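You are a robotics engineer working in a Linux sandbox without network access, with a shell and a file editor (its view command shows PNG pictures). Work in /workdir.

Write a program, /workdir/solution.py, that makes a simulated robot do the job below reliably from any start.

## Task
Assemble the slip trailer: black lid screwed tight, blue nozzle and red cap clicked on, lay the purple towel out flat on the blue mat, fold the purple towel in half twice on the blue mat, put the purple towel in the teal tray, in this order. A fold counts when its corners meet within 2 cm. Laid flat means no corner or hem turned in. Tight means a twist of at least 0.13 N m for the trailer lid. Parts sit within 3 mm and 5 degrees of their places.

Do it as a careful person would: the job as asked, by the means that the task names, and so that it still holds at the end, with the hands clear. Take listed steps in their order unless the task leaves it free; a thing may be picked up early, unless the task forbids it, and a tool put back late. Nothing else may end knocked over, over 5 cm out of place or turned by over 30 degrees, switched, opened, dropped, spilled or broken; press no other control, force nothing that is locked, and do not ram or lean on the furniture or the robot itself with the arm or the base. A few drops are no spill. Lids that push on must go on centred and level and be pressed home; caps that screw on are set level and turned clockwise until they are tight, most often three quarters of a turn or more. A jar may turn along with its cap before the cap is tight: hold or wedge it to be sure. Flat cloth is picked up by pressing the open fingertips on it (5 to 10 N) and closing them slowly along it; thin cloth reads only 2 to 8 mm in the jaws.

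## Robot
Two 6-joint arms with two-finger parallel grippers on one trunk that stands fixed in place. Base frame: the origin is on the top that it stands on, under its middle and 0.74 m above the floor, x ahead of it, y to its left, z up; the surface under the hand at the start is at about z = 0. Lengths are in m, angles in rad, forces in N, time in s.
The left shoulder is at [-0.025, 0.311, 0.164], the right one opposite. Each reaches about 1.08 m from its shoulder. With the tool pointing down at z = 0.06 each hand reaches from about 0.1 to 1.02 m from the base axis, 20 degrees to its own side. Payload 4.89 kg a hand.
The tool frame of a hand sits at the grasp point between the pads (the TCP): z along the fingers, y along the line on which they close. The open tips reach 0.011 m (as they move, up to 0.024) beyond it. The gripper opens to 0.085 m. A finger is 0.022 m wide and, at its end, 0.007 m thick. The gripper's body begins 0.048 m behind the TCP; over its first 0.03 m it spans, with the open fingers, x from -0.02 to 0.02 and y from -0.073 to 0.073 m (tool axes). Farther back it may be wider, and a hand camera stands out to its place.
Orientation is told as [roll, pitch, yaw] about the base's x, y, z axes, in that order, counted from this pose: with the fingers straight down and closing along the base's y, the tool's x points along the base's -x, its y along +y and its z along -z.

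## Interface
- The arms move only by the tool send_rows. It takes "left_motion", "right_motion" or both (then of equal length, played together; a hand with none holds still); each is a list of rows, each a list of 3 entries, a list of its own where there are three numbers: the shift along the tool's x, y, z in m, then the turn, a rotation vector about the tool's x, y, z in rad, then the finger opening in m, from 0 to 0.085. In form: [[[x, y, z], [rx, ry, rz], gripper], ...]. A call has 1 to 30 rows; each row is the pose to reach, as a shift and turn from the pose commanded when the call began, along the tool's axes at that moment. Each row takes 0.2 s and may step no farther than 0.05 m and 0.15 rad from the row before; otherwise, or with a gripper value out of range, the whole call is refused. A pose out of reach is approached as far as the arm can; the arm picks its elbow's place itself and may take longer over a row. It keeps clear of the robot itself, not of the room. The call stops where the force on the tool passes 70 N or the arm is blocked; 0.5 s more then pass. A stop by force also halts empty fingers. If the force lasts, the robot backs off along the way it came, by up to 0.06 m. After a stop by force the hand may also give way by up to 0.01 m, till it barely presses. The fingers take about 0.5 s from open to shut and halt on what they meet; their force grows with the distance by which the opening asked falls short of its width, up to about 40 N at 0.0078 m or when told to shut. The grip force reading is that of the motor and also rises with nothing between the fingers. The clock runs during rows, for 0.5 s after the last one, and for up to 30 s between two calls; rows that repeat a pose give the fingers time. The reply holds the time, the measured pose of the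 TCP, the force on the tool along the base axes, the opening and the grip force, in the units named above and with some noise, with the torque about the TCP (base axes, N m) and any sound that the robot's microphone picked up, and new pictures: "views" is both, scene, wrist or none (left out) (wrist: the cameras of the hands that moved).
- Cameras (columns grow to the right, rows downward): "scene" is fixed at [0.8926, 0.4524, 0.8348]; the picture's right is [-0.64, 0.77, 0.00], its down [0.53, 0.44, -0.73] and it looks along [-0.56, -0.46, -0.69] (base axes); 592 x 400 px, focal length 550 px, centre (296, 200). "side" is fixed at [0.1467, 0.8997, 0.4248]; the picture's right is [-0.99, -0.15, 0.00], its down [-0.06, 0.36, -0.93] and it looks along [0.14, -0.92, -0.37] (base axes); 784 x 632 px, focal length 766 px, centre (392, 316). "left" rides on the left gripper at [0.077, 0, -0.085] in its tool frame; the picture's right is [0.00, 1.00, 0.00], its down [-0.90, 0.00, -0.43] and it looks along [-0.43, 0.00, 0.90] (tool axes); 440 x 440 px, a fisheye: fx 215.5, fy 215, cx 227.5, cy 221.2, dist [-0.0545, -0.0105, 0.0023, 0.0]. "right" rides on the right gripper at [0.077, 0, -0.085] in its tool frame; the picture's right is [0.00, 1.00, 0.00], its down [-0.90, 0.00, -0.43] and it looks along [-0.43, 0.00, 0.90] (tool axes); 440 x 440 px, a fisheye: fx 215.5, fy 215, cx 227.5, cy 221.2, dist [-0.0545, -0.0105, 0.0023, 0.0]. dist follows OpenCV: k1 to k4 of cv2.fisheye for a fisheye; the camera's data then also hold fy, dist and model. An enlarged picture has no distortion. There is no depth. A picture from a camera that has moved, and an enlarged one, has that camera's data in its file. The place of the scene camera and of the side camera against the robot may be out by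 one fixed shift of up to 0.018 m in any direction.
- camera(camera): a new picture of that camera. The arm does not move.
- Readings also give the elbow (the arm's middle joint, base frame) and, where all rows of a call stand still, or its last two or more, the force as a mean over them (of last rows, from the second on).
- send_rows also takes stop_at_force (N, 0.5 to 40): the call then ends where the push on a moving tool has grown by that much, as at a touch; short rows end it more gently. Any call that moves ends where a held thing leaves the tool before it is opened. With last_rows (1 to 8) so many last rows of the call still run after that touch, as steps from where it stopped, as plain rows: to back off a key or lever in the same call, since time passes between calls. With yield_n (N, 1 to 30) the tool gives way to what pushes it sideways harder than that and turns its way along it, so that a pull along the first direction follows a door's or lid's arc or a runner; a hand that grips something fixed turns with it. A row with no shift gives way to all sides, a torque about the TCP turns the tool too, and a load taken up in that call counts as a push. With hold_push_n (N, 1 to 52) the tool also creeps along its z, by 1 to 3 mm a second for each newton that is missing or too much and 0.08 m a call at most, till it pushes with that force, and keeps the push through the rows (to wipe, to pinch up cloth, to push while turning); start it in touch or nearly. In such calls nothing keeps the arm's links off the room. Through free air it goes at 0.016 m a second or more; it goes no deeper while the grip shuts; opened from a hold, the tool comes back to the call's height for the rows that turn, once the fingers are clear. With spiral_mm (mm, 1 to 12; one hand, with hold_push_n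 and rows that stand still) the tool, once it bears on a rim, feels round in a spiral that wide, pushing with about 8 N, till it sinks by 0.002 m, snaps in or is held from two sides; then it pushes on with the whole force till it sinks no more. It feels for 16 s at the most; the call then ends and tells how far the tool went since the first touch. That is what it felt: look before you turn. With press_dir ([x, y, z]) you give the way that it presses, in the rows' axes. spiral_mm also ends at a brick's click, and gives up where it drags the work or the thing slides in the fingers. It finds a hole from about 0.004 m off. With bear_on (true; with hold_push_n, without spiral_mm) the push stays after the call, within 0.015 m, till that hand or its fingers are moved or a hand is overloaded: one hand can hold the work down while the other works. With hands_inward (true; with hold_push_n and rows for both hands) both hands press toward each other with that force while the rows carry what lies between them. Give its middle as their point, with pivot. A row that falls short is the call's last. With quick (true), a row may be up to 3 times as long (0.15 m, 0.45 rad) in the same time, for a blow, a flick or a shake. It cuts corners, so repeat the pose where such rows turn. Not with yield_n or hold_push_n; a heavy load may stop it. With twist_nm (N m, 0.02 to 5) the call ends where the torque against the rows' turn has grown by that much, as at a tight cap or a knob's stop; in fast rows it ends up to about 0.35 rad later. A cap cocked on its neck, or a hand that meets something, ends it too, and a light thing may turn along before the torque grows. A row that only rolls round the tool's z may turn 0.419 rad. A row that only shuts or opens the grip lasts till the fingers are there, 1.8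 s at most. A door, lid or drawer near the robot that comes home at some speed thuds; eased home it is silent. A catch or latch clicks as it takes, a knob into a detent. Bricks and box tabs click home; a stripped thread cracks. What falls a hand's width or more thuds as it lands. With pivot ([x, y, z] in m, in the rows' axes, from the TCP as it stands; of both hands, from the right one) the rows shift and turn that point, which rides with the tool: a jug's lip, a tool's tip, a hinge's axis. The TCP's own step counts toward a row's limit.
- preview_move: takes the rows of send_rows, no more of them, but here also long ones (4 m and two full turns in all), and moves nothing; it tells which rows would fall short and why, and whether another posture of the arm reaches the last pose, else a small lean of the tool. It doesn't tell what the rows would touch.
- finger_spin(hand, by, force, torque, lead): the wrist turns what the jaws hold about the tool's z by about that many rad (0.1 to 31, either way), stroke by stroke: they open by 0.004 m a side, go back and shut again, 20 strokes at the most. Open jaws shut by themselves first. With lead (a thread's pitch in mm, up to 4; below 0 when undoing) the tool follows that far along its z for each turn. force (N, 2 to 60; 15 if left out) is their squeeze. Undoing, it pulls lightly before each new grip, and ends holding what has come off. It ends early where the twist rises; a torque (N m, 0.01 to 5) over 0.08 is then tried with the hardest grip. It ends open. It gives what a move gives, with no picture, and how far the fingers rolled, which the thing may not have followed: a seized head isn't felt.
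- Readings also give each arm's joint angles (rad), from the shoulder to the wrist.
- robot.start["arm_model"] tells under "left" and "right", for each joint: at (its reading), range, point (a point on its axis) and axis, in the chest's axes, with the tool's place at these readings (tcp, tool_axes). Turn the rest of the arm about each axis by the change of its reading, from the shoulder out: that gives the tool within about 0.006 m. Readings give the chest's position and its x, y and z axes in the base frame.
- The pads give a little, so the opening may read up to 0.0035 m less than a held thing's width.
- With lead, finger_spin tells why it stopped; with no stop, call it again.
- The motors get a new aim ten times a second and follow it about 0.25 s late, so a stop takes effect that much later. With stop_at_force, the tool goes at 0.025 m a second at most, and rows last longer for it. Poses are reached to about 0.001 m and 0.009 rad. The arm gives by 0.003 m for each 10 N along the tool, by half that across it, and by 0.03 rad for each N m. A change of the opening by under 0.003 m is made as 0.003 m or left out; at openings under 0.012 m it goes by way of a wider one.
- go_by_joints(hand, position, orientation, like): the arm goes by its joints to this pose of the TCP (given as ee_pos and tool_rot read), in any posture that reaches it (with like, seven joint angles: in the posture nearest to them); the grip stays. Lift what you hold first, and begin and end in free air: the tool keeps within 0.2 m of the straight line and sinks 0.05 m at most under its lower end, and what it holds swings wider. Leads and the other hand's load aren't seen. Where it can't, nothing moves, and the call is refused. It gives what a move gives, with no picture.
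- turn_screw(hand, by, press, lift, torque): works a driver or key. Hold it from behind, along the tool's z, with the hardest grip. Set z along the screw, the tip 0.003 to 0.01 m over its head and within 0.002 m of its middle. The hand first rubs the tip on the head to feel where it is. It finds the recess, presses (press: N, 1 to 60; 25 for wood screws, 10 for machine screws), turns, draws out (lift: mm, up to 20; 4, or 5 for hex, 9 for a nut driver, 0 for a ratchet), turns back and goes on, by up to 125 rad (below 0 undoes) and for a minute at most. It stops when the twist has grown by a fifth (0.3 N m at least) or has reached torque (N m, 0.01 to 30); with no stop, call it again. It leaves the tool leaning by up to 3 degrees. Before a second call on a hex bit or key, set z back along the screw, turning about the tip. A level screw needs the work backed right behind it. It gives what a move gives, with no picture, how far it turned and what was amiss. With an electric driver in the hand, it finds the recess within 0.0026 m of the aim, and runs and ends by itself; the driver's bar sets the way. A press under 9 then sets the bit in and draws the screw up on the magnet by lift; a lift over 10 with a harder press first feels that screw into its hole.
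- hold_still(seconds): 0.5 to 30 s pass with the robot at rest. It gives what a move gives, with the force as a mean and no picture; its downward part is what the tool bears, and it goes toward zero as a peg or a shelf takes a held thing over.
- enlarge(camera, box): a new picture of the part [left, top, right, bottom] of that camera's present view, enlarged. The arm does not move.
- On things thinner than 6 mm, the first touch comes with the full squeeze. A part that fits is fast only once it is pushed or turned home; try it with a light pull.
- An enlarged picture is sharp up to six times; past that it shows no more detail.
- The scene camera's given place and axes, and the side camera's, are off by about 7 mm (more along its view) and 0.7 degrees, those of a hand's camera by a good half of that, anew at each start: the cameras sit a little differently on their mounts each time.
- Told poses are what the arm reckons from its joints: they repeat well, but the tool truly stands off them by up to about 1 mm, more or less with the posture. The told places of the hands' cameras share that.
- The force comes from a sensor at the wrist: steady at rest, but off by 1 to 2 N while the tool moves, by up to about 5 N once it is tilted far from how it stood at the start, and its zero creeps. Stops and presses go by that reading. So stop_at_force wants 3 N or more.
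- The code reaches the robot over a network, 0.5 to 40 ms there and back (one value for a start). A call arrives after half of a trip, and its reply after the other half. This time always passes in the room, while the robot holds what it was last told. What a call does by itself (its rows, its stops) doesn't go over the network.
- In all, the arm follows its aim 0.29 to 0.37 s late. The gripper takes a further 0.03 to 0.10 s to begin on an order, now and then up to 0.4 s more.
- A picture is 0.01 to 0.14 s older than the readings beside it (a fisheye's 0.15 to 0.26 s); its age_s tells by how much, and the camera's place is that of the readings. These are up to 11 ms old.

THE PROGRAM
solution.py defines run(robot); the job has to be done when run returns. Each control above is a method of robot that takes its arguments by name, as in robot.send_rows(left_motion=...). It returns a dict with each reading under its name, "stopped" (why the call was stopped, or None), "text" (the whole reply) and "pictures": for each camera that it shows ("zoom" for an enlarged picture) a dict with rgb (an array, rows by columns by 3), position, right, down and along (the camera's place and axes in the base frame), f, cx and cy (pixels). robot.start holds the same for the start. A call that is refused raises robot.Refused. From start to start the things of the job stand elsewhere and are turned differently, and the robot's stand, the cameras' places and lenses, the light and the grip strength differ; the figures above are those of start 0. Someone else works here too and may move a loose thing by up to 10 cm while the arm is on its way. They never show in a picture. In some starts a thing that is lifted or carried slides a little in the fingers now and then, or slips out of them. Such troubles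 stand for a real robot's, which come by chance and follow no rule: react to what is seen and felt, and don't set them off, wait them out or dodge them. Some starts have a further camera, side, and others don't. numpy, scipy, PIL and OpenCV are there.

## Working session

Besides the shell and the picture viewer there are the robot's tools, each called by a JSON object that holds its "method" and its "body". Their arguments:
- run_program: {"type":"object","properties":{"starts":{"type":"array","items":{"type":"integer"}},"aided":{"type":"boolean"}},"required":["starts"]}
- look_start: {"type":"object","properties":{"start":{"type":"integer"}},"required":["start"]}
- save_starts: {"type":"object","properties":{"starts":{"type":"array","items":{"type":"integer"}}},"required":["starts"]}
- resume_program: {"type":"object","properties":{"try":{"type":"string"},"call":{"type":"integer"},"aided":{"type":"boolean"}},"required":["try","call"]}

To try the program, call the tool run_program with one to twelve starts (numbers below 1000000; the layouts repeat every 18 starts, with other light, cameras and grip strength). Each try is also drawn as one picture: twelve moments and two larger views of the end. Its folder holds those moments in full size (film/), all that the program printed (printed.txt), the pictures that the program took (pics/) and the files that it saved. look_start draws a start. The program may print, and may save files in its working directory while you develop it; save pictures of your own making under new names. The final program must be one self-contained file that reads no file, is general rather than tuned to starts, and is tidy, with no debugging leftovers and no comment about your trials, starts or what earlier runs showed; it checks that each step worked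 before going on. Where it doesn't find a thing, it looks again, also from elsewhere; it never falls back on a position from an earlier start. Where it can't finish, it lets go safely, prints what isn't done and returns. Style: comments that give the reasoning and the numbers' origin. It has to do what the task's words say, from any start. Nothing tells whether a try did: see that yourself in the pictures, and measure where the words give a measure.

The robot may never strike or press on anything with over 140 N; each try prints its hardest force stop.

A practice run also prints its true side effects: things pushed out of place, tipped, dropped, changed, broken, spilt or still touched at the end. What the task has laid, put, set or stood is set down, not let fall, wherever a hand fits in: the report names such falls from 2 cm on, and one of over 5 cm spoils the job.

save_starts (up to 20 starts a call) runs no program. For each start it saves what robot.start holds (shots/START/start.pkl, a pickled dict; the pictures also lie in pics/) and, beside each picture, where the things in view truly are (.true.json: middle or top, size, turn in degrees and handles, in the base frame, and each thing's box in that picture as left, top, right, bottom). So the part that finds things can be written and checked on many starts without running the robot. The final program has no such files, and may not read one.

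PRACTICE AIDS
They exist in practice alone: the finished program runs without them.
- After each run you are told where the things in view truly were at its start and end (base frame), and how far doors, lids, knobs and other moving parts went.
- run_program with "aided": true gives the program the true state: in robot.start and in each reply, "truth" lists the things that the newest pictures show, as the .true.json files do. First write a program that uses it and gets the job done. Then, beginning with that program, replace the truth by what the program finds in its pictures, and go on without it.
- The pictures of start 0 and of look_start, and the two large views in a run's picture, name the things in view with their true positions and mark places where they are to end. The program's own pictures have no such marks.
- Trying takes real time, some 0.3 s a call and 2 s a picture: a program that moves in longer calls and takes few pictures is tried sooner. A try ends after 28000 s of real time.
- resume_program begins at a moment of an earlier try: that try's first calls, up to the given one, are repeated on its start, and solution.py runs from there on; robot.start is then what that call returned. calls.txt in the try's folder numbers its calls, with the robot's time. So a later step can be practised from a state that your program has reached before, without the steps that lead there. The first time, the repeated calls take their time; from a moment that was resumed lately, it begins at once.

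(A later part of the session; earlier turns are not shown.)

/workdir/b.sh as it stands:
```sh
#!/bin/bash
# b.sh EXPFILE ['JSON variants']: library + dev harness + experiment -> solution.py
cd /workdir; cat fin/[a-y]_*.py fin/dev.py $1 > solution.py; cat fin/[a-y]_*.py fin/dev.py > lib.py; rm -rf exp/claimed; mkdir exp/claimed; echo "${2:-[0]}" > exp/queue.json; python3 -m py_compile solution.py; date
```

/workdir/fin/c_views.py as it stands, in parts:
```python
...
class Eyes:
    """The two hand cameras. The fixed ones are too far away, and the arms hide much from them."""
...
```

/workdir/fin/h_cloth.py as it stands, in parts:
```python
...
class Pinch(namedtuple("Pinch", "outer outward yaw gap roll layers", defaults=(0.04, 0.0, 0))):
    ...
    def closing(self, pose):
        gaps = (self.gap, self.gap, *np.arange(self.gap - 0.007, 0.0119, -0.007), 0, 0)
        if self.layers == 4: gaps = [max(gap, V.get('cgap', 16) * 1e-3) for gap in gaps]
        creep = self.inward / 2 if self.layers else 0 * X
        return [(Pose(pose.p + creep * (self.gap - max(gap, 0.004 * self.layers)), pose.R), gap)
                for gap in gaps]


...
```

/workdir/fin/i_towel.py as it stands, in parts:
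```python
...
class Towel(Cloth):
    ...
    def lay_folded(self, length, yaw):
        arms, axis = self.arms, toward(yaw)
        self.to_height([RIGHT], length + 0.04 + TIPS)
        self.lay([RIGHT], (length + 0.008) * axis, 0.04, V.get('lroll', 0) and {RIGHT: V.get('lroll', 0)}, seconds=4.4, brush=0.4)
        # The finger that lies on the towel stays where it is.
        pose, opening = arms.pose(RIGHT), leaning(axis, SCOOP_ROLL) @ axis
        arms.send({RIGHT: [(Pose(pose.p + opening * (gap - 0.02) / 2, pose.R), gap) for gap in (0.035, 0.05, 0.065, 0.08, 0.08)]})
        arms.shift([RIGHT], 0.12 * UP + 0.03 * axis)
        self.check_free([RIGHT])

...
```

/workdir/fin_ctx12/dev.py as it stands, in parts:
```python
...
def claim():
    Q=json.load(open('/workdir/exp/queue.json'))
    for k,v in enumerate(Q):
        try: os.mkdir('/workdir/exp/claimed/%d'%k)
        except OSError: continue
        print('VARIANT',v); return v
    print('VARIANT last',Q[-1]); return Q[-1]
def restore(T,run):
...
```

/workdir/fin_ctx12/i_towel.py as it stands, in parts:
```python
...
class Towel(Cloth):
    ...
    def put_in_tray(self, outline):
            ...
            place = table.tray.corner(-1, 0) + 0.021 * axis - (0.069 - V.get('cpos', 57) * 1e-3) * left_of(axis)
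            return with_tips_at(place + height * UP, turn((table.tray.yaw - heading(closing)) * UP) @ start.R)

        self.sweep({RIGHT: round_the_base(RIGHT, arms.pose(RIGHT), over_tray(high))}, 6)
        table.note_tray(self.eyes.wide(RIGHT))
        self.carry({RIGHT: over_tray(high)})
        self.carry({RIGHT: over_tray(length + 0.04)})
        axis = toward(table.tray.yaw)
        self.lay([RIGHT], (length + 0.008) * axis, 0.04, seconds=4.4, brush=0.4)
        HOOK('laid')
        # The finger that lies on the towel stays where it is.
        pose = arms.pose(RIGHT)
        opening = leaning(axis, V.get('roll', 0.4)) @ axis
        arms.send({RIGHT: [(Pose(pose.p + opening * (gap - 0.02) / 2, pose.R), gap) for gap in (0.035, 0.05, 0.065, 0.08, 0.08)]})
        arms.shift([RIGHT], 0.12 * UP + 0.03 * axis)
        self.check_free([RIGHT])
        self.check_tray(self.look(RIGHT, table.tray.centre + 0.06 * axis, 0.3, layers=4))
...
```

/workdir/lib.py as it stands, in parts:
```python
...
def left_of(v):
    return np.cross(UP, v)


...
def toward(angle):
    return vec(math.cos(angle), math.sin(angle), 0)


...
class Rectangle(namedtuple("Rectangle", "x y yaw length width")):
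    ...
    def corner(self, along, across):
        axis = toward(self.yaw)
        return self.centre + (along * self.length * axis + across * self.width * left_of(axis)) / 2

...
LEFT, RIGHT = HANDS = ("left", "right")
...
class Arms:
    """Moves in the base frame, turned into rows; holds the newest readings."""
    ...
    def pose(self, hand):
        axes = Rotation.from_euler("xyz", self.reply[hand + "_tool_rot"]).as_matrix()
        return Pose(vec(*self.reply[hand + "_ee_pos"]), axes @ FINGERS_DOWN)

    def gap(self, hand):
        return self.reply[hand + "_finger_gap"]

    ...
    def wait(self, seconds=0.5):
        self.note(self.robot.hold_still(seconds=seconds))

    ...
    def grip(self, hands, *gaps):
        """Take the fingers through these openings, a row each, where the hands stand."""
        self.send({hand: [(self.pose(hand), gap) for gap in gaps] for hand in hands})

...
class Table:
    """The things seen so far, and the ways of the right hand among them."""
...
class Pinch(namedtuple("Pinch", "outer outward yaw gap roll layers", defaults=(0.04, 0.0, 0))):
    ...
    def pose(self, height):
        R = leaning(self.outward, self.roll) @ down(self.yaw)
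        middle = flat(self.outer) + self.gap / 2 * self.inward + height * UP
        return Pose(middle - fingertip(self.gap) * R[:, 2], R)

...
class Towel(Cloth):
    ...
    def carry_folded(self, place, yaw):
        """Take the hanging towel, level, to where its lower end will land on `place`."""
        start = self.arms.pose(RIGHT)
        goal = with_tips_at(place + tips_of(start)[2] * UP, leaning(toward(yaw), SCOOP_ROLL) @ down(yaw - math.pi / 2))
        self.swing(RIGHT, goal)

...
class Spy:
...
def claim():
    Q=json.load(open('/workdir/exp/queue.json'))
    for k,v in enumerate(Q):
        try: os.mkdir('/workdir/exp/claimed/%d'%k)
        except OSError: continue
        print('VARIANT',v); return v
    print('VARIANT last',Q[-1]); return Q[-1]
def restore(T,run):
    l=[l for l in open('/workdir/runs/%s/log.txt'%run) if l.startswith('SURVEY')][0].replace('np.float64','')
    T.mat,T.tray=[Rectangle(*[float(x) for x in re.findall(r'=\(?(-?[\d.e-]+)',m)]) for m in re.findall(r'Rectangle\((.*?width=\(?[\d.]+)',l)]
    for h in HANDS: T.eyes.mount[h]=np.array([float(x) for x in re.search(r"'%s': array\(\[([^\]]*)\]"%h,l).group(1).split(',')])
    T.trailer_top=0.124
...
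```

View /workdir/runs/077_start112/film.png

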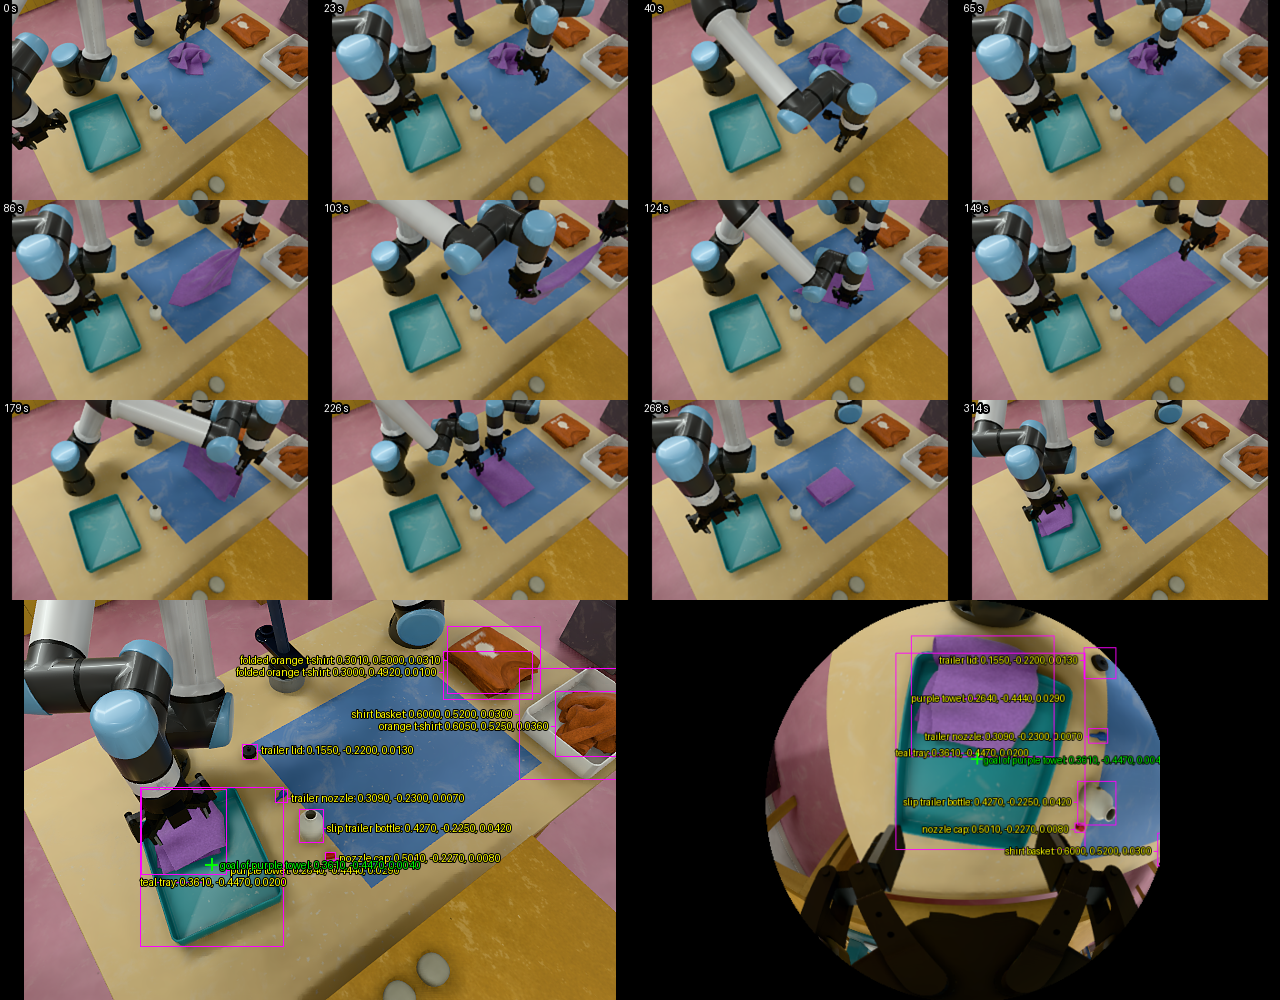

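```bash
cd /workdir && cat > exp/h2.py <<'E'
V={}
def run(robot):
    r=Spy(robot); plan=claim(); arms=Arms(r); T=Table(arms,Eyes(arms)); restore(T,plan['run']); W=Towel(T)
    arms.opening[RIGHT]=plan.get('gap',16)*1e-3
    if plan.get('gap',16)!=16: arms.grip([RIGHT],*[arms.opening[RIGHT]]*2)
    axis=toward(T.tray.yaw)
    try:
        W.carry_folded(T.tray.corner(-1,0)+(0.021+plan.get('far',0))*axis-0.012*left_of(axis),T.tray.yaw)
        print('held',arms.gap(RIGHT),arms.reply['right_finger_force']); arms.wait(2); print('held',arms.gap(RIGHT),arms.reply['right_finger_force'])
    except Trouble as t: print(t,arms.pose(RIGHT).p)
E
./b.sh exp/h2.py '[{"run":"077_start112"},{"run":"077_start112","gap":0},{"run":"077_start112","far":0.12}]'
```

```text
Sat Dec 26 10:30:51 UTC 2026
```

{"method": "resume_program", "body": {"try": "077_start112", "call": 152}}

```text
start 112: the program ran to its end; ended at 293 s after 1 calls; force stops 0; side effects: none; picture: runs/078_start112/film.png
truly, at the start (base frame, m): slip trailer bottle middle [0.427, -0.225, 0.042], turned -122.0 degrees; trailer lid middle [0.155, -0.22, 0.013], turned -87.0 degrees; trailer nozzle middle [0.309, -0.23, 0.007], turned -28.0 degrees; nozzle cap middle [0.501, -0.227, 0.008], turned 64.0 degrees; purple towel middle [0.25, 0.122, 0.021], its own corners [[0.169, 0.104, 0.003], [0.273, 0.198, 0.004], [0.382, 0.105, 0.003], [0.189, 0.025, 0.003]], 29% lying open; blue mat top [0.37, 0.075, 0.0], turned -90.0 degrees; teal tray top [0.361, -0.447, 0.004], turned -101.0 degrees; teal tray middle [0.361, -0.447, 0.02], turned -11.0 degrees; round sponge middle [0.82, -0.51, 0.134]
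truly, at the end (base frame, m): slip trailer bottle middle [0.427, -0.225, 0.042], turned -122.0 degrees; trailer lid middle [0.155, -0.22, 0.013], turned -87.0 degrees; trailer nozzle middle [0.309, -0.23, 0.007], turned -28.0 degrees; nozzle cap middle [0.501, -0.227, 0.008], turned 64.0 degrees; purple towel middle [0.26, -0.44, 0.035], its own corners [[0.291, -0.511, 0.049], [0.264, -0.53, 0.047], [0.255, -0.517, 0.047], [0.296, -0.49, 0.013]], 19% lying open; blue mat top [0.37, 0.075, 0.0], turned -90.0 degrees; teal tray top [0.361, -0.447, 0.004], turned -101.0 degrees; folded orange t-shirt middle [0.301, 0.5, 0.031], turned -89.0 degrees; teal tray middle [0.361, -0.447, 0.02], turned -11.0 degrees; folded orange t-shirt middle [0.3, 0.492, 0.01], turned -91.0 degrees; orange t-shirt middle [0.605, 0.525, 0.036], its own corners (two of the hem, then the upper outer ends) [[0.535, 0.523, 0.006], [0.596, 0.524, 0.006], [0.635, 0.429, 0.005], [0.548, 0.606, 0.009]], the middle of its top edge [0.69, 0.527, 0.007], 19% lying open; shirt basket middle [0.6, 0.52, 0.03], turned -90.0 degrees
VARIANT {'run': '077_start112'}
a move ended early (stopped in row 20 (right hand): the held thing left the tool; the commanded pose is now the measured one) [ 0.246  -0.4353  0.3412]
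```

{"method": "resume_program", "body": {"try": "077_start112", "call": 152}}

```text
start 112: the program ran to its end; ended at 297 s after 3 calls; force stops 0; side effects: club towel is still touched; picture: runs/079_start112/film.png
truly, at the start (base frame, m): slip trailer bottle middle [0.427, -0.225, 0.042], turned -122.0 degrees; trailer lid middle [0.155, -0.22, 0.013], turned -87.0 degrees; trailer nozzle middle [0.309, -0.23, 0.007], turned -28.0 degrees; nozzle cap middle [0.501, -0.227, 0.008], turned 64.0 degrees; purple towel middle [0.25, 0.122, 0.021], its own corners [[0.169, 0.104, 0.003], [0.273, 0.198, 0.004], [0.382, 0.105, 0.003], [0.189, 0.025, 0.003]], 29% lying open; blue mat top [0.37, 0.075, 0.0], turned -90.0 degrees; teal tray top [0.361, -0.447, 0.004], turned -101.0 degrees; teal tray middle [0.361, -0.447, 0.02], turned -11.0 degrees; round sponge middle [0.82, -0.51, 0.134]
truly, at the end (base frame, m): slip trailer bottle middle [0.427, -0.225, 0.042], turned -122.0 degrees; trailer lid middle [0.155, -0.22, 0.013], turned -87.0 degrees; trailer nozzle middle [0.309, -0.23, 0.007], turned -28.0 degrees; nozzle cap middle [0.501, -0.227, 0.008], turned 64.0 degrees; purple towel middle [0.233, -0.424, 0.262], its own corners [[0.239, -0.474, 0.368], [0.244, -0.483, 0.362], [0.254, -0.481, 0.338], [0.255, -0.474, 0.32]], 9% lying open; blue mat top [0.37, 0.075, 0.0], turned -90.0 degrees; teal tray top [0.361, -0.447, 0.004], turned -101.0 degrees; folded orange t-shirt middle [0.301, 0.5, 0.031], turned -89.0 degrees; teal tray middle [0.361, -0.447, 0.02], turned -11.0 degrees; folded orange t-shirt middle [0.3, 0.492, 0.01], turned -91.0 degrees; orange t-shirt middle [0.605, 0.525, 0.036], its own corners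 (two of the hem, then the upper outer ends) [[0.535, 0.523, 0.006], [0.596, 0.524, 0.006], [0.635, 0.429, 0.005], [0.548, 0.606, 0.009]], the middle of its top edge [0.69, 0.527, 0.007], 19% lying open; shirt basket middle [0.6, 0.52, 0.03], turned -90.0 degrees
VARIANT {'run': '077_start112', 'gap': 0}
held 0.0117 32.1
held 0.0117 32.3
```

{"method": "resume_program", "body": {"try": "077_start112", "call": 152}}

```text
start 112: the program ran to its end; ended at 293 s after 1 calls; force stops 0; side effects: none; picture: runs/080_start112/film.png
truly, at the start (base frame, m): slip trailer bottle middle [0.427, -0.225, 0.042], turned -122.0 degrees; trailer lid middle [0.155, -0.22, 0.013], turned -87.0 degrees; trailer nozzle middle [0.309, -0.23, 0.007], turned -28.0 degrees; nozzle cap middle [0.501, -0.227, 0.008], turned 64.0 degrees; purple towel middle [0.25, 0.122, 0.021], its own corners [[0.169, 0.104, 0.003], [0.273, 0.198, 0.004], [0.382, 0.105, 0.003], [0.189, 0.025, 0.003]], 29% lying open; blue mat top [0.37, 0.075, 0.0], turned -90.0 degrees; teal tray top [0.361, -0.447, 0.004], turned -101.0 degrees; teal tray middle [0.361, -0.447, 0.02], turned -11.0 degrees; round sponge middle [0.82, -0.51, 0.134]
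truly, at the end (base frame, m): slip trailer bottle middle [0.427, -0.225, 0.042], turned -122.0 degrees; trailer lid middle [0.155, -0.22, 0.013], turned -87.0 degrees; trailer nozzle middle [0.309, -0.23, 0.007], turned -28.0 degrees; nozzle cap middle [0.501, -0.227, 0.008], turned 64.0 degrees; purple towel middle [0.369, -0.46, 0.027], its own corners [[0.396, -0.53, 0.067], [0.39, -0.545, 0.056], [0.403, -0.549, 0.036], [0.404, -0.518, 0.013]], 20% lying open; blue mat top [0.37, 0.075, 0.0], turned -90.0 degrees; teal tray top [0.361, -0.447, 0.004], turned -101.0 degrees; teal tray middle [0.361, -0.447, 0.02], turned -11.0 degrees; folded orange t-shirt middle [0.301, 0.5, 0.031], turned -89.0 degrees; folded orange t-shirt middle [0.3, 0.492, 0.01], turned -91.0 degrees; orange t-shirt middle [0.605, 0.525, 0.036], its own corners (two of the hem, then the upper outer ends) [[0.535, 0.523, 0.006], [0.596, 0.524, 0.006], [0.635, 0.429, 0.005], [0.548, 0.606, 0.009]], the middle of its top edge [0.69, 0.527, 0.007], 19% lying open; shirt basket middle [0.6, 0.52, 0.03], turned -90.0 degrees
VARIANT {'run': '077_start112', 'far': 0.12}
a move ended early (stopped in row 20 (right hand): the held thing left the tool; the commanded pose is now the measured one) [ 0.3641 -0.4584  0.3415]
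```

```bash
cd /workdir && python3 - <<'E'
def sub(p,a,b):
    s=open(p).read(); assert s.count(a)==1,(p,a,s.count(a)); open(p,'w').write(s.replace(a,b))
sub('fin/h_cloth.py',"        if self.layers == 4: gaps = [max(gap, V.get('cgap', 16) * 1e-3) for gap in gaps]\n","")
sub('fin/i_towel.py',"0.04, V.get('lroll', 0) and {RIGHT: V.get('lroll', 0)}, seconds","0.04, seconds")
E
./b.sh exp/full.py '[{"towel":1,"tries":1,"set":{"cpos":75},"vary":{"cpos":[75],"twist":[0.12,0.18]}},{"towel":1,"tries":1,"vary":{"cpos":[75],"twist":[0.12,0.18]}},{"towel":1,"tries":1,"vary":{"cpos":[75],"twist":[0.12,0.18]}},{"towel":1,"tries":1,"vary":{"cpos":[75],"twist":[0.12,0.18]}},{"towel":1,"tries":1,"vary":{"cpos":[88],"twist":[0.12,0.18]}},{"towel":1,"tries":1,"vary":{"cpos":[88],"twist":[0.12,0.18]}},{"towel":1,"tries":1,"vary":{"cpos":[88],"twist":[0.12,0.18]}},{"towel":1,"tries":1,"vary":{"cpos":[88],"twist":[0.12,0.18]}},{"towel":1,"tries":1,"vary":{"cpos":[101],"twist":[0.12,0.18]}}]'; sed -i "s/print('VARIANT',v); return v/return v/; s/print('VARIANT last',Q\[-1\]); return/return/" fin/dev.py; cp exp/queue.json /tmp/q.json; ./b.sh exp/full.py "$(cat /tmp/q.json)"
```

```text
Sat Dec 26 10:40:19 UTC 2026
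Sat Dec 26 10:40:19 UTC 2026
```

{"method": "run_program", "body": {"starts": [120,121,122,123,124,125,126,127,128,129,130,131], "aided": true}}

```text
start 120: the program ran to its end; ended at 329 s after 173 calls; force stops 0; side effects: none; picture: runs/081_start120/film.png
truly, at the start (base frame, m): slip trailer bottle middle [0.412, -0.201, 0.042], turned -40.0 degrees; trailer lid middle [0.564, -0.234, 0.013], turned -45.0 degrees; trailer nozzle middle [0.271, -0.261, 0.007], turned 71.0 degrees; nozzle cap middle [0.481, -0.23, 0.008], turned -109.0 degrees; purple towel middle [0.25, 0.122, 0.021], its own corners [[0.169, 0.104, 0.003], [0.273, 0.198, 0.004], [0.382, 0.105, 0.003], [0.189, 0.025, 0.003]], 29% lying open; blue mat top [0.37, 0.075, 0.0], turned -90.0 degrees; teal tray top [0.459, -0.417, 0.004], turned -92.0 degrees; teal tray middle [0.459, -0.417, 0.02], turned -2.0 degrees; round sponge middle [0.82, -0.51, 0.134]
truly, at the end (base frame, m): slip trailer bottle middle [0.412, -0.201, 0.042], turned -40.0 degrees; trailer lid middle [0.564, -0.234, 0.013], turned -45.0 degrees; trailer nozzle middle [0.271, -0.261, 0.007], turned 71.0 degrees; nozzle cap middle [0.481, -0.23, 0.008], turned -109.0 degrees; purple towel middle [0.437, -0.414, 0.016], its own corners [[0.535, -0.47, 0.026], [0.529, -0.487, 0.016], [0.525, -0.483, 0.011], [0.534, -0.47, 0.007]], 29% lying open; blue mat top [0.37, 0.075, 0.0], turned -90.0 degrees; teal tray top [0.459, -0.417, 0.004], turned -92.0 degrees; teal tray middle [0.459, -0.417, 0.02], turned -2.0 degrees; folded orange t-shirt middle [0.301, 0.5, 0.031], turned -89.0 degrees; folded orange t-shirt middle [0.3, 0.492, 0.01], turned -91.0 degrees; orange t-shirt middle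 [0.605, 0.525, 0.036], its own corners (two of the hem, then the upper outer ends) [[0.535, 0.523, 0.006], [0.596, 0.524, 0.006], [0.635, 0.429, 0.005], [0.548, 0.606, 0.009]], the middle of its top edge [0.69, 0.527, 0.007], 19% lying open; shirt basket middle [0.6, 0.52, 0.03], turned -90.0 degrees; round sponge middle [0.82, -0.51, 0.134]; clay pat middle [0.81, -0.4, 0.134], turned -81.0 degrees; clay pat middle [0.81, -0.325, 0.134], turned -79.0 degrees
truly, parts that move: clay scale tare button slides from 0 (shut) to 2 (open) mm: -0 at the start, -0 to -0 on the way, -0 at the end
Done.

start 121: the program ran to its end; ended at 346 s after 172 calls; force stops 0; side effects: none; picture: runs/081_start121/film.png
truly, at the start (base frame, m): slip trailer bottle middle [0.547, -0.265, 0.042], turned -45.0 degrees; trailer lid middle [0.442, -0.273, 0.013], turned -2.0 degrees; trailer nozzle middle [0.277, -0.293, 0.007], turned -9.0 degrees; nozzle cap middle [0.166, -0.289, 0.008], turned -148.0 degrees; purple towel middle [0.25, 0.072, 0.021], its own corners [[0.169, 0.054, 0.003], [0.273, 0.148, 0.004], [0.382, 0.055, 0.003], [0.189, -0.025, 0.003]], 29% lying open; blue mat top [0.37, 0.025, 0.0], turned -90.0 degrees; teal tray top [0.312, -0.505, 0.004], turned -89.0 degrees; clay pat middle [0.81, -0.3, 0.134], turned -79.0 degrees; clay pat middle [0.81, -0.375, 0.134], turned -79.0 degrees; clay pat middle [0.81, -0.45, 0.134], turned -81.0 degrees; clay scale tare button middle [0.945, -0.324, 0.139], slid to -0.0 (shut 0.0, open 0.002); round sponge middle [0.82, -0.56, 0.134]; clay scale middle [1.0, -0.41, 0.129], turned 180.0 degrees
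truly, at the end (base frame, m): slip trailer bottle middle [0.547, -0.265, 0.042], turned -45.0 degrees; trailer lid middle [0.442, -0.273, 0.013], turned -2.0 degrees; trailer nozzle middle [0.277, -0.293, 0.007], turned -9.0 degrees; nozzle cap middle [0.166, -0.289, 0.008], turned -148.0 degrees; purple towel middle [0.289, -0.497, 0.016], its own corners [[0.386, -0.552, 0.029], [0.383, -0.57, 0.019], [0.381, -0.566, 0.013], [0.383, -0.554, 0.007]], 28% lying open; blue mat top [0.37, 0.025, 0.0], turned -90.0 degrees; teal tray top [0.312, -0.505, 0.004], turned -89.0 degrees; folded orange t-shirt middle [0.301, 0.45, 0.031], turned -89.0 degrees; teal tray middle [0.312, -0.505, 0.02], turned 1.0 degrees; folded orange t-shirt middle [0.3, 0.442, 0.01], turned -91.0 degrees; orange t-shirt middle [0.605, 0.475, 0.036], its own corners (two of the hem, then the upper outer ends) [[0.535, 0.473, 0.006], [0.596, 0.474, 0.006], [0.635, 0.379, 0.005], [0.548, 0.556, 0.009]], the middle of its top edge [0.69, 0.477, 0.007], 19% lying open; shirt basket middle [0.6, 0.47, 0.03], turned -90.0 degrees; clay pat middle [0.81, -0.45, 0.134], turned -81.0 degrees; round sponge middle [0.82, -0.56, 0.134]; clay pat middle [0.81, -0.375, 0.134], turned -79.0 degrees
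truly, parts that move: clay scale tare button slides from 0 (shut) to 2 (open) mm: -0 at the start, -0 to -0 on the way, -0 at the end
Done.

start 122: the program ran to its end; ended at 337 s after 172 calls; force stops 0; side effects: none; picture: runs/081_start122/film.png
truly, at the start (base frame, m): slip trailer bottle middle [0.384, -0.231, 0.042], turned -91.0 degrees; trailer lid middle [0.245, -0.283, 0.013], turned -71.0 degrees; trailer nozzle middle [0.182, -0.213, 0.007], turned -64.0 degrees; nozzle cap middle [0.114, -0.266, 0.008], turned 71.0 degrees; purple towel middle [0.25, 0.122, 0.021], its own corners [[0.169, 0.104, 0.003], [0.273, 0.198, 0.004], [0.382, 0.105, 0.003], [0.189, 0.024, 0.003]], 29% lying open; blue mat top [0.37, 0.075, 0.0], turned -90.0 degrees; teal tray top [0.409, -0.452, 0.004], turned -94.0 degrees; teal tray middle [0.409, -0.452, 0.02], turned -4.0 degrees; round sponge middle [0.82, -0.51, 0.134]; clay pat middle [0.81, -0.4, 0.134], turned -81.0 degrees; clay pat middle [0.81, -0.325, 0.134], turned -79.0 degrees
truly, at the end (base frame, m): slip trailer bottle middle [0.384, -0.231, 0.042], turned -91.0 degrees; trailer lid middle [0.245, -0.283, 0.013], turned -71.0 degrees; trailer nozzle middle [0.182, -0.213, 0.007], turned -64.0 degrees; nozzle cap middle [0.114, -0.266, 0.008], turned 71.0 degrees; purple towel middle [0.388, -0.432, 0.018], its own corners [[0.478, -0.499, 0.018], [0.472, -0.514, 0.015], [0.468, -0.51, 0.008], [0.489, -0.454, 0.007]], 27% lying open; blue mat top [0.37, 0.075, 0.0], turned -90.0 degrees; teal tray top [0.409, -0.452, 0.004], turned -94.0 degrees; teal tray middle [0.409, -0.452, 0.02], turned -4.0 degrees; folded orange t-shirt middle [0.301, 0.5, 0.031], turned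 -89.0 degrees; folded orange t-shirt middle [0.3, 0.492, 0.01], turned -91.0 degrees; orange t-shirt middle [0.605, 0.525, 0.036], its own corners (two of the hem, then the upper outer ends) [[0.535, 0.523, 0.006], [0.597, 0.524, 0.006], [0.635, 0.429, 0.005], [0.548, 0.605, 0.009]], the middle of its top edge [0.69, 0.527, 0.007], 19% lying open; shirt basket middle [0.6, 0.52, 0.03], turned -90.0 degrees; round sponge middle [0.82, -0.51, 0.134]; clay pat middle [0.81, -0.4, 0.134], turned -81.0 degrees; clay pat middle [0.81, -0.325, 0.134], turned -79.0 degrees
truly, parts that move: clay scale tare button slides from 0 (shut) to 2 (open) mm: -0 at the start, -0 to -0 on the way, -0 at the end
Done.

start 123: the program ran to its end; ended at 341 s after 171 calls; force stops 0; side effects: none; picture: runs/081_start123/film.png
truly, at the start (base frame, m): slip trailer bottle middle [0.119, -0.085, 0.042], turned -110.0 degrees; trailer lid middle [0.21, -0.16, 0.013], turned -161.0 degrees; trailer nozzle middle [0.499, -0.137, 0.007], turned -173.0 degrees; nozzle cap middle [0.309, -0.167, 0.008], turned 119.0 degrees; purple towel middle [0.25, 0.222, 0.021], its own corners [[0.169, 0.204, 0.003], [0.273, 0.298, 0.004], [0.382, 0.205, 0.003], [0.189, 0.124, 0.003]], 29% lying open; blue mat top [0.37, 0.175, 0.0], turned -90.0 degrees; teal tray top [0.315, -0.352, 0.004], turned -80.0 degrees; clay pat middle [0.81, -0.15, 0.134], turned -79.0 degrees; teal tray middle [0.315, -0.352, 0.02], turned 10.0 degrees; clay pat middle [0.81, -0.225, 0.134], turned -79.0 degrees; word stamp middle [0.79, -0.81, 0.149], turned -175.0 degrees; round sponge middle [0.82, -0.41, 0.134]; clay pat middle [0.81, -0.3, 0.134], turned -81.0 degrees
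truly, at the end (base frame, m): slip trailer bottle middle [0.119, -0.085, 0.042], turned -110.0 degrees; trailer lid middle [0.21, -0.16, 0.013], turned -161.0 degrees; trailer nozzle middle [0.499, -0.137, 0.007], turned -173.0 degrees; nozzle cap middle [0.309, -0.167, 0.008], turned 119.0 degrees; purple towel middle [0.294, -0.346, 0.016], its own corners [[0.398, -0.386, 0.03], [0.395, -0.406, 0.021], [0.39, -0.402, 0.011], [0.4, -0.383, 0.007]], 28% lying open; blue mat top [0.37, 0.175, 0.0], turned -90.0 degrees; teal tray top [0.315, -0.352, 0.004], turned -80.0 degrees; folded orange t-shirt middle [0.301, 0.6, 0.031], turned -89.0 degrees; folded orange t-shirt middle [0.3, 0.592, 0.01], turned -91.0 degrees; teal tray middle [0.315, -0.352, 0.02], turned 10.0 degrees; orange t-shirt middle [0.605, 0.625, 0.036], its own corners (two of the hem, then the upper outer ends) [[0.535, 0.623, 0.006], [0.597, 0.624, 0.006], [0.635, 0.529, 0.005], [0.548, 0.705, 0.009]], the middle of its top edge [0.69, 0.627, 0.007], 19% lying open; shirt basket middle [0.6, 0.62, 0.03], turned -90.0 degrees; round sponge middle [0.82, -0.41, 0.134]
truly, parts that move: clay scale tare button slides from 0 (shut) to 2 (open) mm: -0 at the start, -0 to -0 on the way, -0 at the end
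Done.

start 124: the program ran to its end; ended at 330 s after 173 calls; force stops 0; side effects: none; picture: runs/081_start124/film.png
truly, at the start (base frame, m): slip trailer bottle middle [0.53, -0.169, 0.042], turned 169.0 degrees; trailer lid middle [0.407, -0.199, 0.013], turned 144.0 degrees; trailer nozzle middle [0.257, -0.175, 0.007], turned -163.0 degrees; nozzle cap middle [0.475, -0.21, 0.008], turned -83.0 degrees; purple towel middle [0.3, 0.172, 0.021], its own corners [[0.219, 0.154, 0.003], [0.323, 0.248, 0.004], [0.432, 0.155, 0.003], [0.239, 0.074, 0.003]], 29% lying open; blue mat top [0.42, 0.125, 0.0], turned -90.0 degrees; teal tray top [0.33, -0.395, 0.004], turned -94.0 degrees; teal tray middle [0.33, -0.395, 0.02], turned -4.0 degrees; clay pat middle [0.86, -0.2, 0.134], turned -79.0 degrees; clay pat middle [0.86, -0.275, 0.134], turned -79.0 degrees; round sponge middle [0.87, -0.46, 0.134]; clay pat middle [0.86, -0.35, 0.134], turned -81.0 degrees
truly, at the end (base frame, m): slip trailer bottle middle [0.53, -0.169, 0.042], turned 169.0 degrees; trailer lid middle [0.407, -0.199, 0.013], turned 144.0 degrees; trailer nozzle middle [0.257, -0.175, 0.007], turned -163.0 degrees; nozzle cap middle [0.475, -0.21, 0.008], turned -83.0 degrees; purple towel middle [0.307, -0.394, 0.015], its own corners [[0.402, -0.448, 0.028], [0.403, -0.467, 0.018], [0.399, -0.465, 0.011], [0.4, -0.451, 0.007]], 29% lying open; blue mat top [0.42, 0.125, 0.0], turned -90.0 degrees; teal tray top [0.33, -0.395, 0.004], turned -94.0 degrees; folded orange t-shirt middle [0.351, 0.55, 0.031], turned -89.0 degrees; folded orange t-shirt middle [0.35, 0.542, 0.01], turned -91.0 degrees; teal tray middle [0.33, -0.395, 0.02], turned -4.0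 degrees; orange t-shirt middle [0.655, 0.575, 0.036], its own corners (two of the hem, then the upper outer ends) [[0.585, 0.573, 0.006], [0.647, 0.574, 0.006], [0.685, 0.479, 0.005], [0.598, 0.655, 0.009]], the middle of its top edge [0.74, 0.577, 0.007], 19% lying open; shirt basket middle [0.65, 0.57, 0.03], turned -90.0 degrees
truly, parts that move: clay scale tare button slides from 0 (shut) to 2 (open) mm: -0 at the start, -0 to -0 on the way, -0 at the end
Done.

start 125: the program ran to its end; ended at 331 s after 171 calls; force stops 0; side effects: none; picture: runs/081_start125/film.png
truly, at the start (base frame, m): slip trailer bottle middle [0.583, -0.319, 0.042], turned 60.0 degrees; trailer lid middle [0.441, -0.272, 0.013], turned 137.0 degrees; trailer nozzle middle [0.352, -0.261, 0.007], turned 149.0 degrees; nozzle cap middle [0.321, -0.329, 0.008], turned -3.0 degrees; purple towel middle [0.3, 0.072, 0.021], its own corners [[0.219, 0.054, 0.003], [0.323, 0.148, 0.004], [0.432, 0.055, 0.003], [0.239, -0.026, 0.003]], 29% lying open; blue mat top [0.42, 0.025, 0.0], turned -90.0 degrees; teal tray top [0.369, -0.48, 0.004], turned -86.0 degrees; teal tray middle [0.369, -0.48, 0.02], turned 4.0 degrees; clay pat middle [0.86, -0.45, 0.134], turned -81.0 degrees
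truly, at the end (base frame, m): slip trailer bottle middle [0.583, -0.319, 0.042], turned 60.0 degrees; trailer lid middle [0.441, -0.272, 0.013], turned 137.0 degrees; trailer nozzle middle [0.352, -0.261, 0.007], turned 149.0 degrees; nozzle cap middle [0.321, -0.329, 0.008], turned -3.0 degrees; purple towel middle [0.342, -0.474, 0.016], its own corners [[0.439, -0.524, 0.03], [0.436, -0.543, 0.02], [0.432, -0.538, 0.013], [0.443, -0.521, 0.007]], 28% lying open; blue mat top [0.42, 0.025, 0.0], turned -90.0 degrees; teal tray top [0.369, -0.48, 0.004], turned -86.0 degrees; teal tray middle [0.369, -0.48, 0.02], turned 4.0 degrees; folded orange t-shirt middle [0.351, 0.45, 0.031], turned -89.0 degrees; folded orange t-shirt middle [0.35, 0.442, 0.01], turned -91.0 degrees; orange t-shirt middle [0.655, 0.475, 0.036], its own corners (two of the hem, then the upper outer ends) [[0.585, 0.473, 0.006], [0.647, 0.474, 0.006], [0.685, 0.379, 0.005], [0.598, 0.555, 0.009]], the middle of its top edge [0.74, 0.477, 0.007], 19% lying open; shirt basket middle [0.65, 0.47, 0.03], turned -90.0 degrees
truly, parts that move: clay scale tare button slides from 0 (shut) to 2 (open) mm: -0 at the start, -0 to -0 on the way, -0 at the end
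Done.

start 126: the program ran to its end; ended at 336 s after 172 calls; force stops 0; side effects: none; picture: runs/081_start126/film.png
truly, at the start (base frame, m): slip trailer bottle middle [0.543, -0.162, 0.042], turned 14.0 degrees; trailer lid middle [0.409, -0.198, 0.013], turned -108.0 degrees; trailer nozzle middle [0.233, -0.135, 0.007], turned -75.0 degrees; nozzle cap middle [0.278, -0.233, 0.008], turned 59.0 degrees; purple towel middle [0.3, 0.172, 0.021], its own corners [[0.219, 0.154, 0.003], [0.323, 0.248, 0.004], [0.432, 0.155, 0.003], [0.239, 0.074, 0.003]], 29% lying open; blue mat top [0.42, 0.125, 0.0], turned -90.0 degrees; teal tray top [0.489, -0.382, 0.004], turned -85.0 degrees; teal tray middle [0.489, -0.382, 0.02], turned 5.0 degrees
truly, at the end (base frame, m): slip trailer bottle middle [0.543, -0.162, 0.042], turned 14.0 degrees; trailer lid middle [0.409, -0.198, 0.013], turned -108.0 degrees; trailer nozzle middle [0.233, -0.135, 0.007], turned -75.0 degrees; nozzle cap middle [0.278, -0.233, 0.008], turned 59.0 degrees; purple towel middle [0.462, -0.383, 0.016], its own corners [[0.563, -0.425, 0.027], [0.564, -0.441, 0.012], [0.56, -0.445, 0.008], [0.563, -0.429, 0.007]], 28% lying open; blue mat top [0.42, 0.125, 0.0], turned -90.0 degrees; teal tray top [0.489, -0.382, 0.004], turned -85.0 degrees; folded orange t-shirt middle [0.351, 0.55, 0.031], turned -89.0 degrees; folded orange t-shirt middle [0.35, 0.542, 0.01], turned -91.0 degrees; teal tray middle [0.489, -0.382, 0.02], turned 5.0 degrees; orange t-shirt middle [0.655, 0.575, 0.036], its own corners (two of the hem, then the upper outer ends) [[0.585, 0.573, 0.006], [0.647, 0.574, 0.006], [0.685, 0.479, 0.005], [0.598, 0.655, 0.009]], the middle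 of its top edge [0.74, 0.577, 0.007], 19% lying open; shirt basket middle [0.65, 0.57, 0.03], turned -90.0 degrees
truly, parts that move: clay scale tare button slides from 0 (shut) to 2 (open) mm: -0 at the start, -0 to -0 on the way, -0 at the end
Done.

start 127: the program ran to its end; ended at 332 s after 171 calls; force stops 0; side effects: none; picture: runs/081_start127/film.png
truly, at the start (base frame, m): slip trailer bottle middle [0.511, -0.189, 0.042], turned -31.0 degrees; trailer lid middle [0.213, -0.176, 0.013], turned -91.0 degrees; trailer nozzle middle [0.337, -0.222, 0.007], turned -31.0 degrees; nozzle cap middle [0.248, -0.225, 0.008], turned 94.0 degrees; purple towel middle [0.25, 0.172, 0.021], its own corners [[0.169, 0.154, 0.003], [0.273, 0.248, 0.004], [0.382, 0.155, 0.003], [0.189, 0.075, 0.003]], 29% lying open; blue mat top [0.37, 0.125, 0.0], turned -90.0 degrees; teal tray top [0.42, -0.414, 0.004], turned -75.0 degrees; teal tray middle [0.42, -0.414, 0.02], turned 15.0 degrees
truly, at the end (base frame, m): slip trailer bottle middle [0.511, -0.189, 0.042], turned -31.0 degrees; trailer lid middle [0.213, -0.176, 0.013], turned -91.0 degrees; trailer nozzle middle [0.337, -0.222, 0.007], turned -31.0 degrees; nozzle cap middle [0.248, -0.225, 0.008], turned 94.0 degrees; purple towel middle [0.397, -0.413, 0.016], its own corners [[0.505, -0.438, 0.03], [0.507, -0.457, 0.019], [0.503, -0.451, 0.013], [0.506, -0.441, 0.007]], 28% lying open; blue mat top [0.37, 0.125, 0.0], turned -90.0 degrees; teal tray top [0.42, -0.414, 0.004], turned -75.0 degrees; folded orange t-shirt middle [0.301, 0.55, 0.031], turned -89.0 degrees; teal tray middle [0.42, -0.414, 0.02], turned 15.0 degrees; folded orange t-shirt middle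 [0.3, 0.542, 0.01], turned -91.0 degrees; orange t-shirt middle [0.605, 0.575, 0.036], its own corners (two of the hem, then the upper outer ends) [[0.535, 0.573, 0.006], [0.596, 0.574, 0.006], [0.635, 0.479, 0.005], [0.548, 0.656, 0.009]], the middle of its top edge [0.69, 0.577, 0.007], 19% lying open; shirt basket middle [0.6, 0.57, 0.03], turned -90.0 degrees; round sponge middle [0.82, -0.46, 0.134]; clay pat middle [0.81, -0.35, 0.134], turned -81.0 degrees
truly, parts that move: clay scale tare button slides from 0 (shut) to 2 (open) mm: -0 at the start, -0 to -0 on the way, -0 at the end
Done.

start 128: the program ran to its end; ended at 332 s after 171 calls; force stops 0; side effects: none; picture: runs/081_start128/film.png
truly, at the start (base frame, m): slip trailer bottle middle [0.579, -0.176, 0.042], turned -90.0 degrees; trailer lid middle [0.358, -0.207, 0.013], turned -66.0 degrees; trailer nozzle middle [0.222, -0.265, 0.007], turned 170.0 degrees; nozzle cap middle [0.487, -0.168, 0.008], turned 136.0 degrees; purple towel middle [0.3, 0.172, 0.021], its own corners [[0.219, 0.154, 0.003], [0.323, 0.248, 0.004], [0.432, 0.155, 0.003], [0.239, 0.074, 0.003]], 29% lying open; blue mat top [0.42, 0.125, 0.0], turned -90.0 degrees; teal tray top [0.451, -0.405, 0.004], turned -76.0 degrees; teal tray middle [0.451, -0.405, 0.02], turned 14.0 degrees
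truly, at the end (base frame, m): slip trailer bottle middle [0.579, -0.176, 0.042], turned -90.0 degrees; trailer lid middle [0.358, -0.207, 0.013], turned -66.0 degrees; trailer nozzle middle [0.222, -0.265, 0.007], turned 170.0 degrees; nozzle cap middle [0.487, -0.168, 0.008], turned 136.0 degrees; purple towel middle [0.424, -0.399, 0.019], its own corners [[0.533, -0.432, 0.02], [0.531, -0.45, 0.013], [0.527, -0.45, 0.007], [0.51, -0.354, 0.007]], 27% lying open; blue mat top [0.42, 0.125, 0.0], turned -90.0 degrees; teal tray top [0.451, -0.405, 0.004], turned -76.0 degrees; folded orange t-shirt middle [0.351, 0.55, 0.031], turned -89.0 degrees; teal tray middle [0.451, -0.405, 0.02], turned 14.0 degrees; folded orange t-shirt middle [0.35, 0.542, 0.01], turned -91.0 degrees; orange t-shirt middle [0.655, 0.575, 0.036], its own corners (two of the hem, then the upper outer ends) [[0.585, 0.573, 0.006], [0.647, 0.574, 0.006], [0.685, 0.479, 0.005], [0.598, 0.655, 0.009]], the middle of its top edge [0.74, 0.577, 0.007], 19% lying open; shirt basket middle [0.65, 0.57, 0.03], turned -90.0 degrees
truly, parts that move: clay scale tare button slides from 0 (shut) to 2 (open) mm: -0 at the start, -0 to -0 on the way, -0 at the end
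Done.

start 129: the program ran to its end; ended at 330 s after 171 calls; force stops 0; side effects: none; picture: runs/081_start129/film.png
truly, at the start (base frame, m): slip trailer bottle middle [0.501, -0.186, 0.042], turned -41.0 degrees; trailer lid middle [0.402, -0.205, 0.013], turned 78.0 degrees; trailer nozzle middle [0.348, -0.168, 0.007], turned 51.0 degrees; nozzle cap middle [0.301, -0.201, 0.008], turned -13.0 degrees; purple towel middle [0.3, 0.172, 0.021], its own corners [[0.219, 0.154, 0.003], [0.323, 0.248, 0.004], [0.432, 0.155, 0.003], [0.239, 0.075, 0.003]], 29% lying open; blue mat top [0.42, 0.125, 0.0], turned -90.0 degrees; teal tray top [0.417, -0.397, 0.004], turned -77.0 degrees; teal tray middle [0.417, -0.397, 0.02], turned 13.0 degrees; round sponge middle [0.87, -0.46, 0.134]
truly, at the end (base frame, m): slip trailer bottle middle [0.501, -0.186, 0.042], turned -41.0 degrees; trailer lid middle [0.402, -0.205, 0.013], turned 78.0 degrees; trailer nozzle middle [0.348, -0.168, 0.007], turned 51.0 degrees; nozzle cap middle [0.301, -0.201, 0.008], turned -13.0 degrees; purple towel middle [0.396, -0.399, 0.016], its own corners [[0.502, -0.432, 0.027], [0.502, -0.449, 0.018], [0.5, -0.446, 0.013], [0.5, -0.437, 0.007]], 28% lying open; blue mat top [0.42, 0.125, 0.0], turned -90.0 degrees; teal tray top [0.417, -0.397, 0.004], turned -77.0 degrees; folded orange t-shirt middle [0.351, 0.55, 0.031], turned -89.0 degrees; teal tray middle [0.417, -0.397, 0.02], turned 13.0 degrees; folded orange t-shirt middle [0.35, 0.542, 0.01], turned -91.0 degrees; orange t-shirt middle [0.655, 0.575, 0.036], its own corners (two of the hem, then the upper outer ends) [[0.585, 0.573, 0.006], [0.646, 0.574, 0.006], [0.685, 0.479, 0.005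], [0.598, 0.656, 0.009]], the middle of its top edge [0.74, 0.577, 0.007], 19% lying open; shirt basket middle [0.65, 0.57, 0.03], turned -90.0 degrees
truly, parts that move: clay scale tare button slides from 0 (shut) to 2 (open) mm: -0 at the start, -0 to -0 on the way, -0 at the end
Done.

start 130: the program ran to its end; ended at 336 s after 171 calls; force stops 0; side effects: none; picture: runs/081_start130/film.png
truly, at the start (base frame, m): slip trailer bottle middle [0.427, -0.225, 0.042], turned -122.0 degrees; trailer lid middle [0.155, -0.22, 0.013], turned -88.0 degrees; trailer nozzle middle [0.309, -0.231, 0.007], turned -28.0 degrees; nozzle cap middle [0.501, -0.227, 0.008], turned 64.0 degrees; purple towel middle [0.25, 0.122, 0.021], its own corners [[0.169, 0.104, 0.003], [0.273, 0.198, 0.004], [0.382, 0.105, 0.003], [0.189, 0.024, 0.003]], 29% lying open; blue mat top [0.37, 0.075, 0.0], turned -90.0 degrees; teal tray top [0.361, -0.448, 0.004], turned -101.0 degrees; teal tray middle [0.361, -0.448, 0.02], turned -11.0 degrees; clay pat middle [0.81, -0.25, 0.134], turned -79.0 degrees; clay pat middle [0.81, -0.4, 0.134], turned -81.0 degrees
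truly, at the end (base frame, m): slip trailer bottle middle [0.427, -0.225, 0.042], turned -122.0 degrees; trailer lid middle [0.155, -0.22, 0.013], turned -88.0 degrees; trailer nozzle middle [0.309, -0.231, 0.007], turned -28.0 degrees; nozzle cap middle [0.501, -0.227, 0.008], turned 64.0 degrees; purple towel middle [0.337, -0.424, 0.019], its own corners [[0.417, -0.503, 0.024], [0.409, -0.515, 0.012], [0.402, -0.511, 0.007], [0.423, -0.454, 0.017]], 27% lying open; blue mat top [0.37, 0.075, 0.0], turned -90.0 degrees; teal tray top [0.361, -0.448, 0.004], turned -101.0 degrees; folded orange t-shirt middle [0.301, 0.5, 0.031], turned -89.0 degrees; teal tray middle [0.361, -0.448, 0.02], turned -11.0 degrees; folded orange t-shirt middle [0.3, 0.492, 0.01], turned -91.0 degrees; orange t-shirt middle [0.605, 0.525, 0.036], its own corners (two of the hem, then the upper outer ends) [[0.535, 0.523, 0.006], [0.597, 0.524, 0.006], [0.635, 0.429, 0.005], [0.548, 0.605, 0.009]], the middle of its top edge [0.69, 0.527, 0.007], 19% lying open; shirt basket middle [0.6, 0.52, 0.03], turned -90.0 degrees; round sponge middle [0.82, -0.51, 0.134]; clay pat middle [0.81, -0.4, 0.134], turned -81.0 degrees; clay pat middle [0.81, -0.325, 0.134], turned -79.0 degrees
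truly, parts that move: clay scale tare button slides from 0 (shut) to 2 (open) mm: -0 at the start, -0 to -0 on the way, -0 at the end
Done.

start 131: the program ran to its end; ended at 364 s after 190 calls; force stops 0; side effects: none; picture: runs/081_start131/film.png
truly, at the start (base frame, m): slip trailer bottle middle [0.235, -0.223, 0.042], turned 10.0 degrees; trailer lid middle [0.553, -0.229, 0.013], turned -9.0 degrees; trailer nozzle middle [0.389, -0.249, 0.007], turned -22.0 degrees; nozzle cap middle [0.485, -0.272, 0.008], turned 161.0 degrees; purple towel middle [0.25, 0.122, 0.021], its own corners [[0.169, 0.104, 0.003], [0.273, 0.198, 0.004], [0.382, 0.105, 0.003], [0.189, 0.024, 0.003]], 29% lying open; blue mat top [0.37, 0.075, 0.0], turned -90.0 degrees; teal tray top [0.339, -0.437, 0.004], turned -84.0 degrees; teal tray middle [0.339, -0.437, 0.02], turned 6.0 degrees; clay pat middle [0.81, -0.25, 0.134], turned -79.0 degrees; round sponge middle [0.82, -0.51, 0.134]
truly, at the end (base frame, m): slip trailer bottle middle [0.235, -0.223, 0.042], turned 10.0 degrees; trailer lid middle [0.553, -0.229, 0.013], turned -9.0 degrees; trailer nozzle middle [0.389, -0.249, 0.007], turned -22.0 degrees; nozzle cap middle [0.485, -0.272, 0.008], turned 161.0 degrees; purple towel middle [0.308, -0.421, 0.02], its own corners [[0.408, -0.471, 0.021], [0.407, -0.484, 0.014], [0.402, -0.48, 0.007], [0.395, -0.392, 0.007]], 27% lying open; blue mat top [0.37, 0.075, 0.0], turned -90.0 degrees; teal tray top [0.339, -0.437, 0.004], turned -84.0 degrees; folded orange t-shirt middle [0.301, 0.5, 0.031], turned -89.0 degrees; teal tray middle [0.339, -0.437, 0.02], turned 6.0 degrees; folded orange t-shirt middle [0.3, 0.492, 0.01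], turned -91.0 degrees; orange t-shirt middle [0.605, 0.525, 0.036], its own corners (two of the hem, then the upper outer ends) [[0.535, 0.523, 0.006], [0.597, 0.524, 0.006], [0.635, 0.429, 0.005], [0.548, 0.605, 0.009]], the middle of its top edge [0.69, 0.527, 0.007], 19% lying open; shirt basket middle [0.6, 0.52, 0.03], turned -90.0 degrees; round sponge middle [0.82, -0.51, 0.134]; clay pat middle [0.81, -0.4, 0.134], turned -81.0 degrees; clay pat middle [0.81, -0.325, 0.134], turned -79.0 degrees
truly, parts that move: clay scale tare button slides from 0 (shut) to 2 (open) mm: -0 at the start, -0 to -0 on the way, -0 at the end
Done.
```

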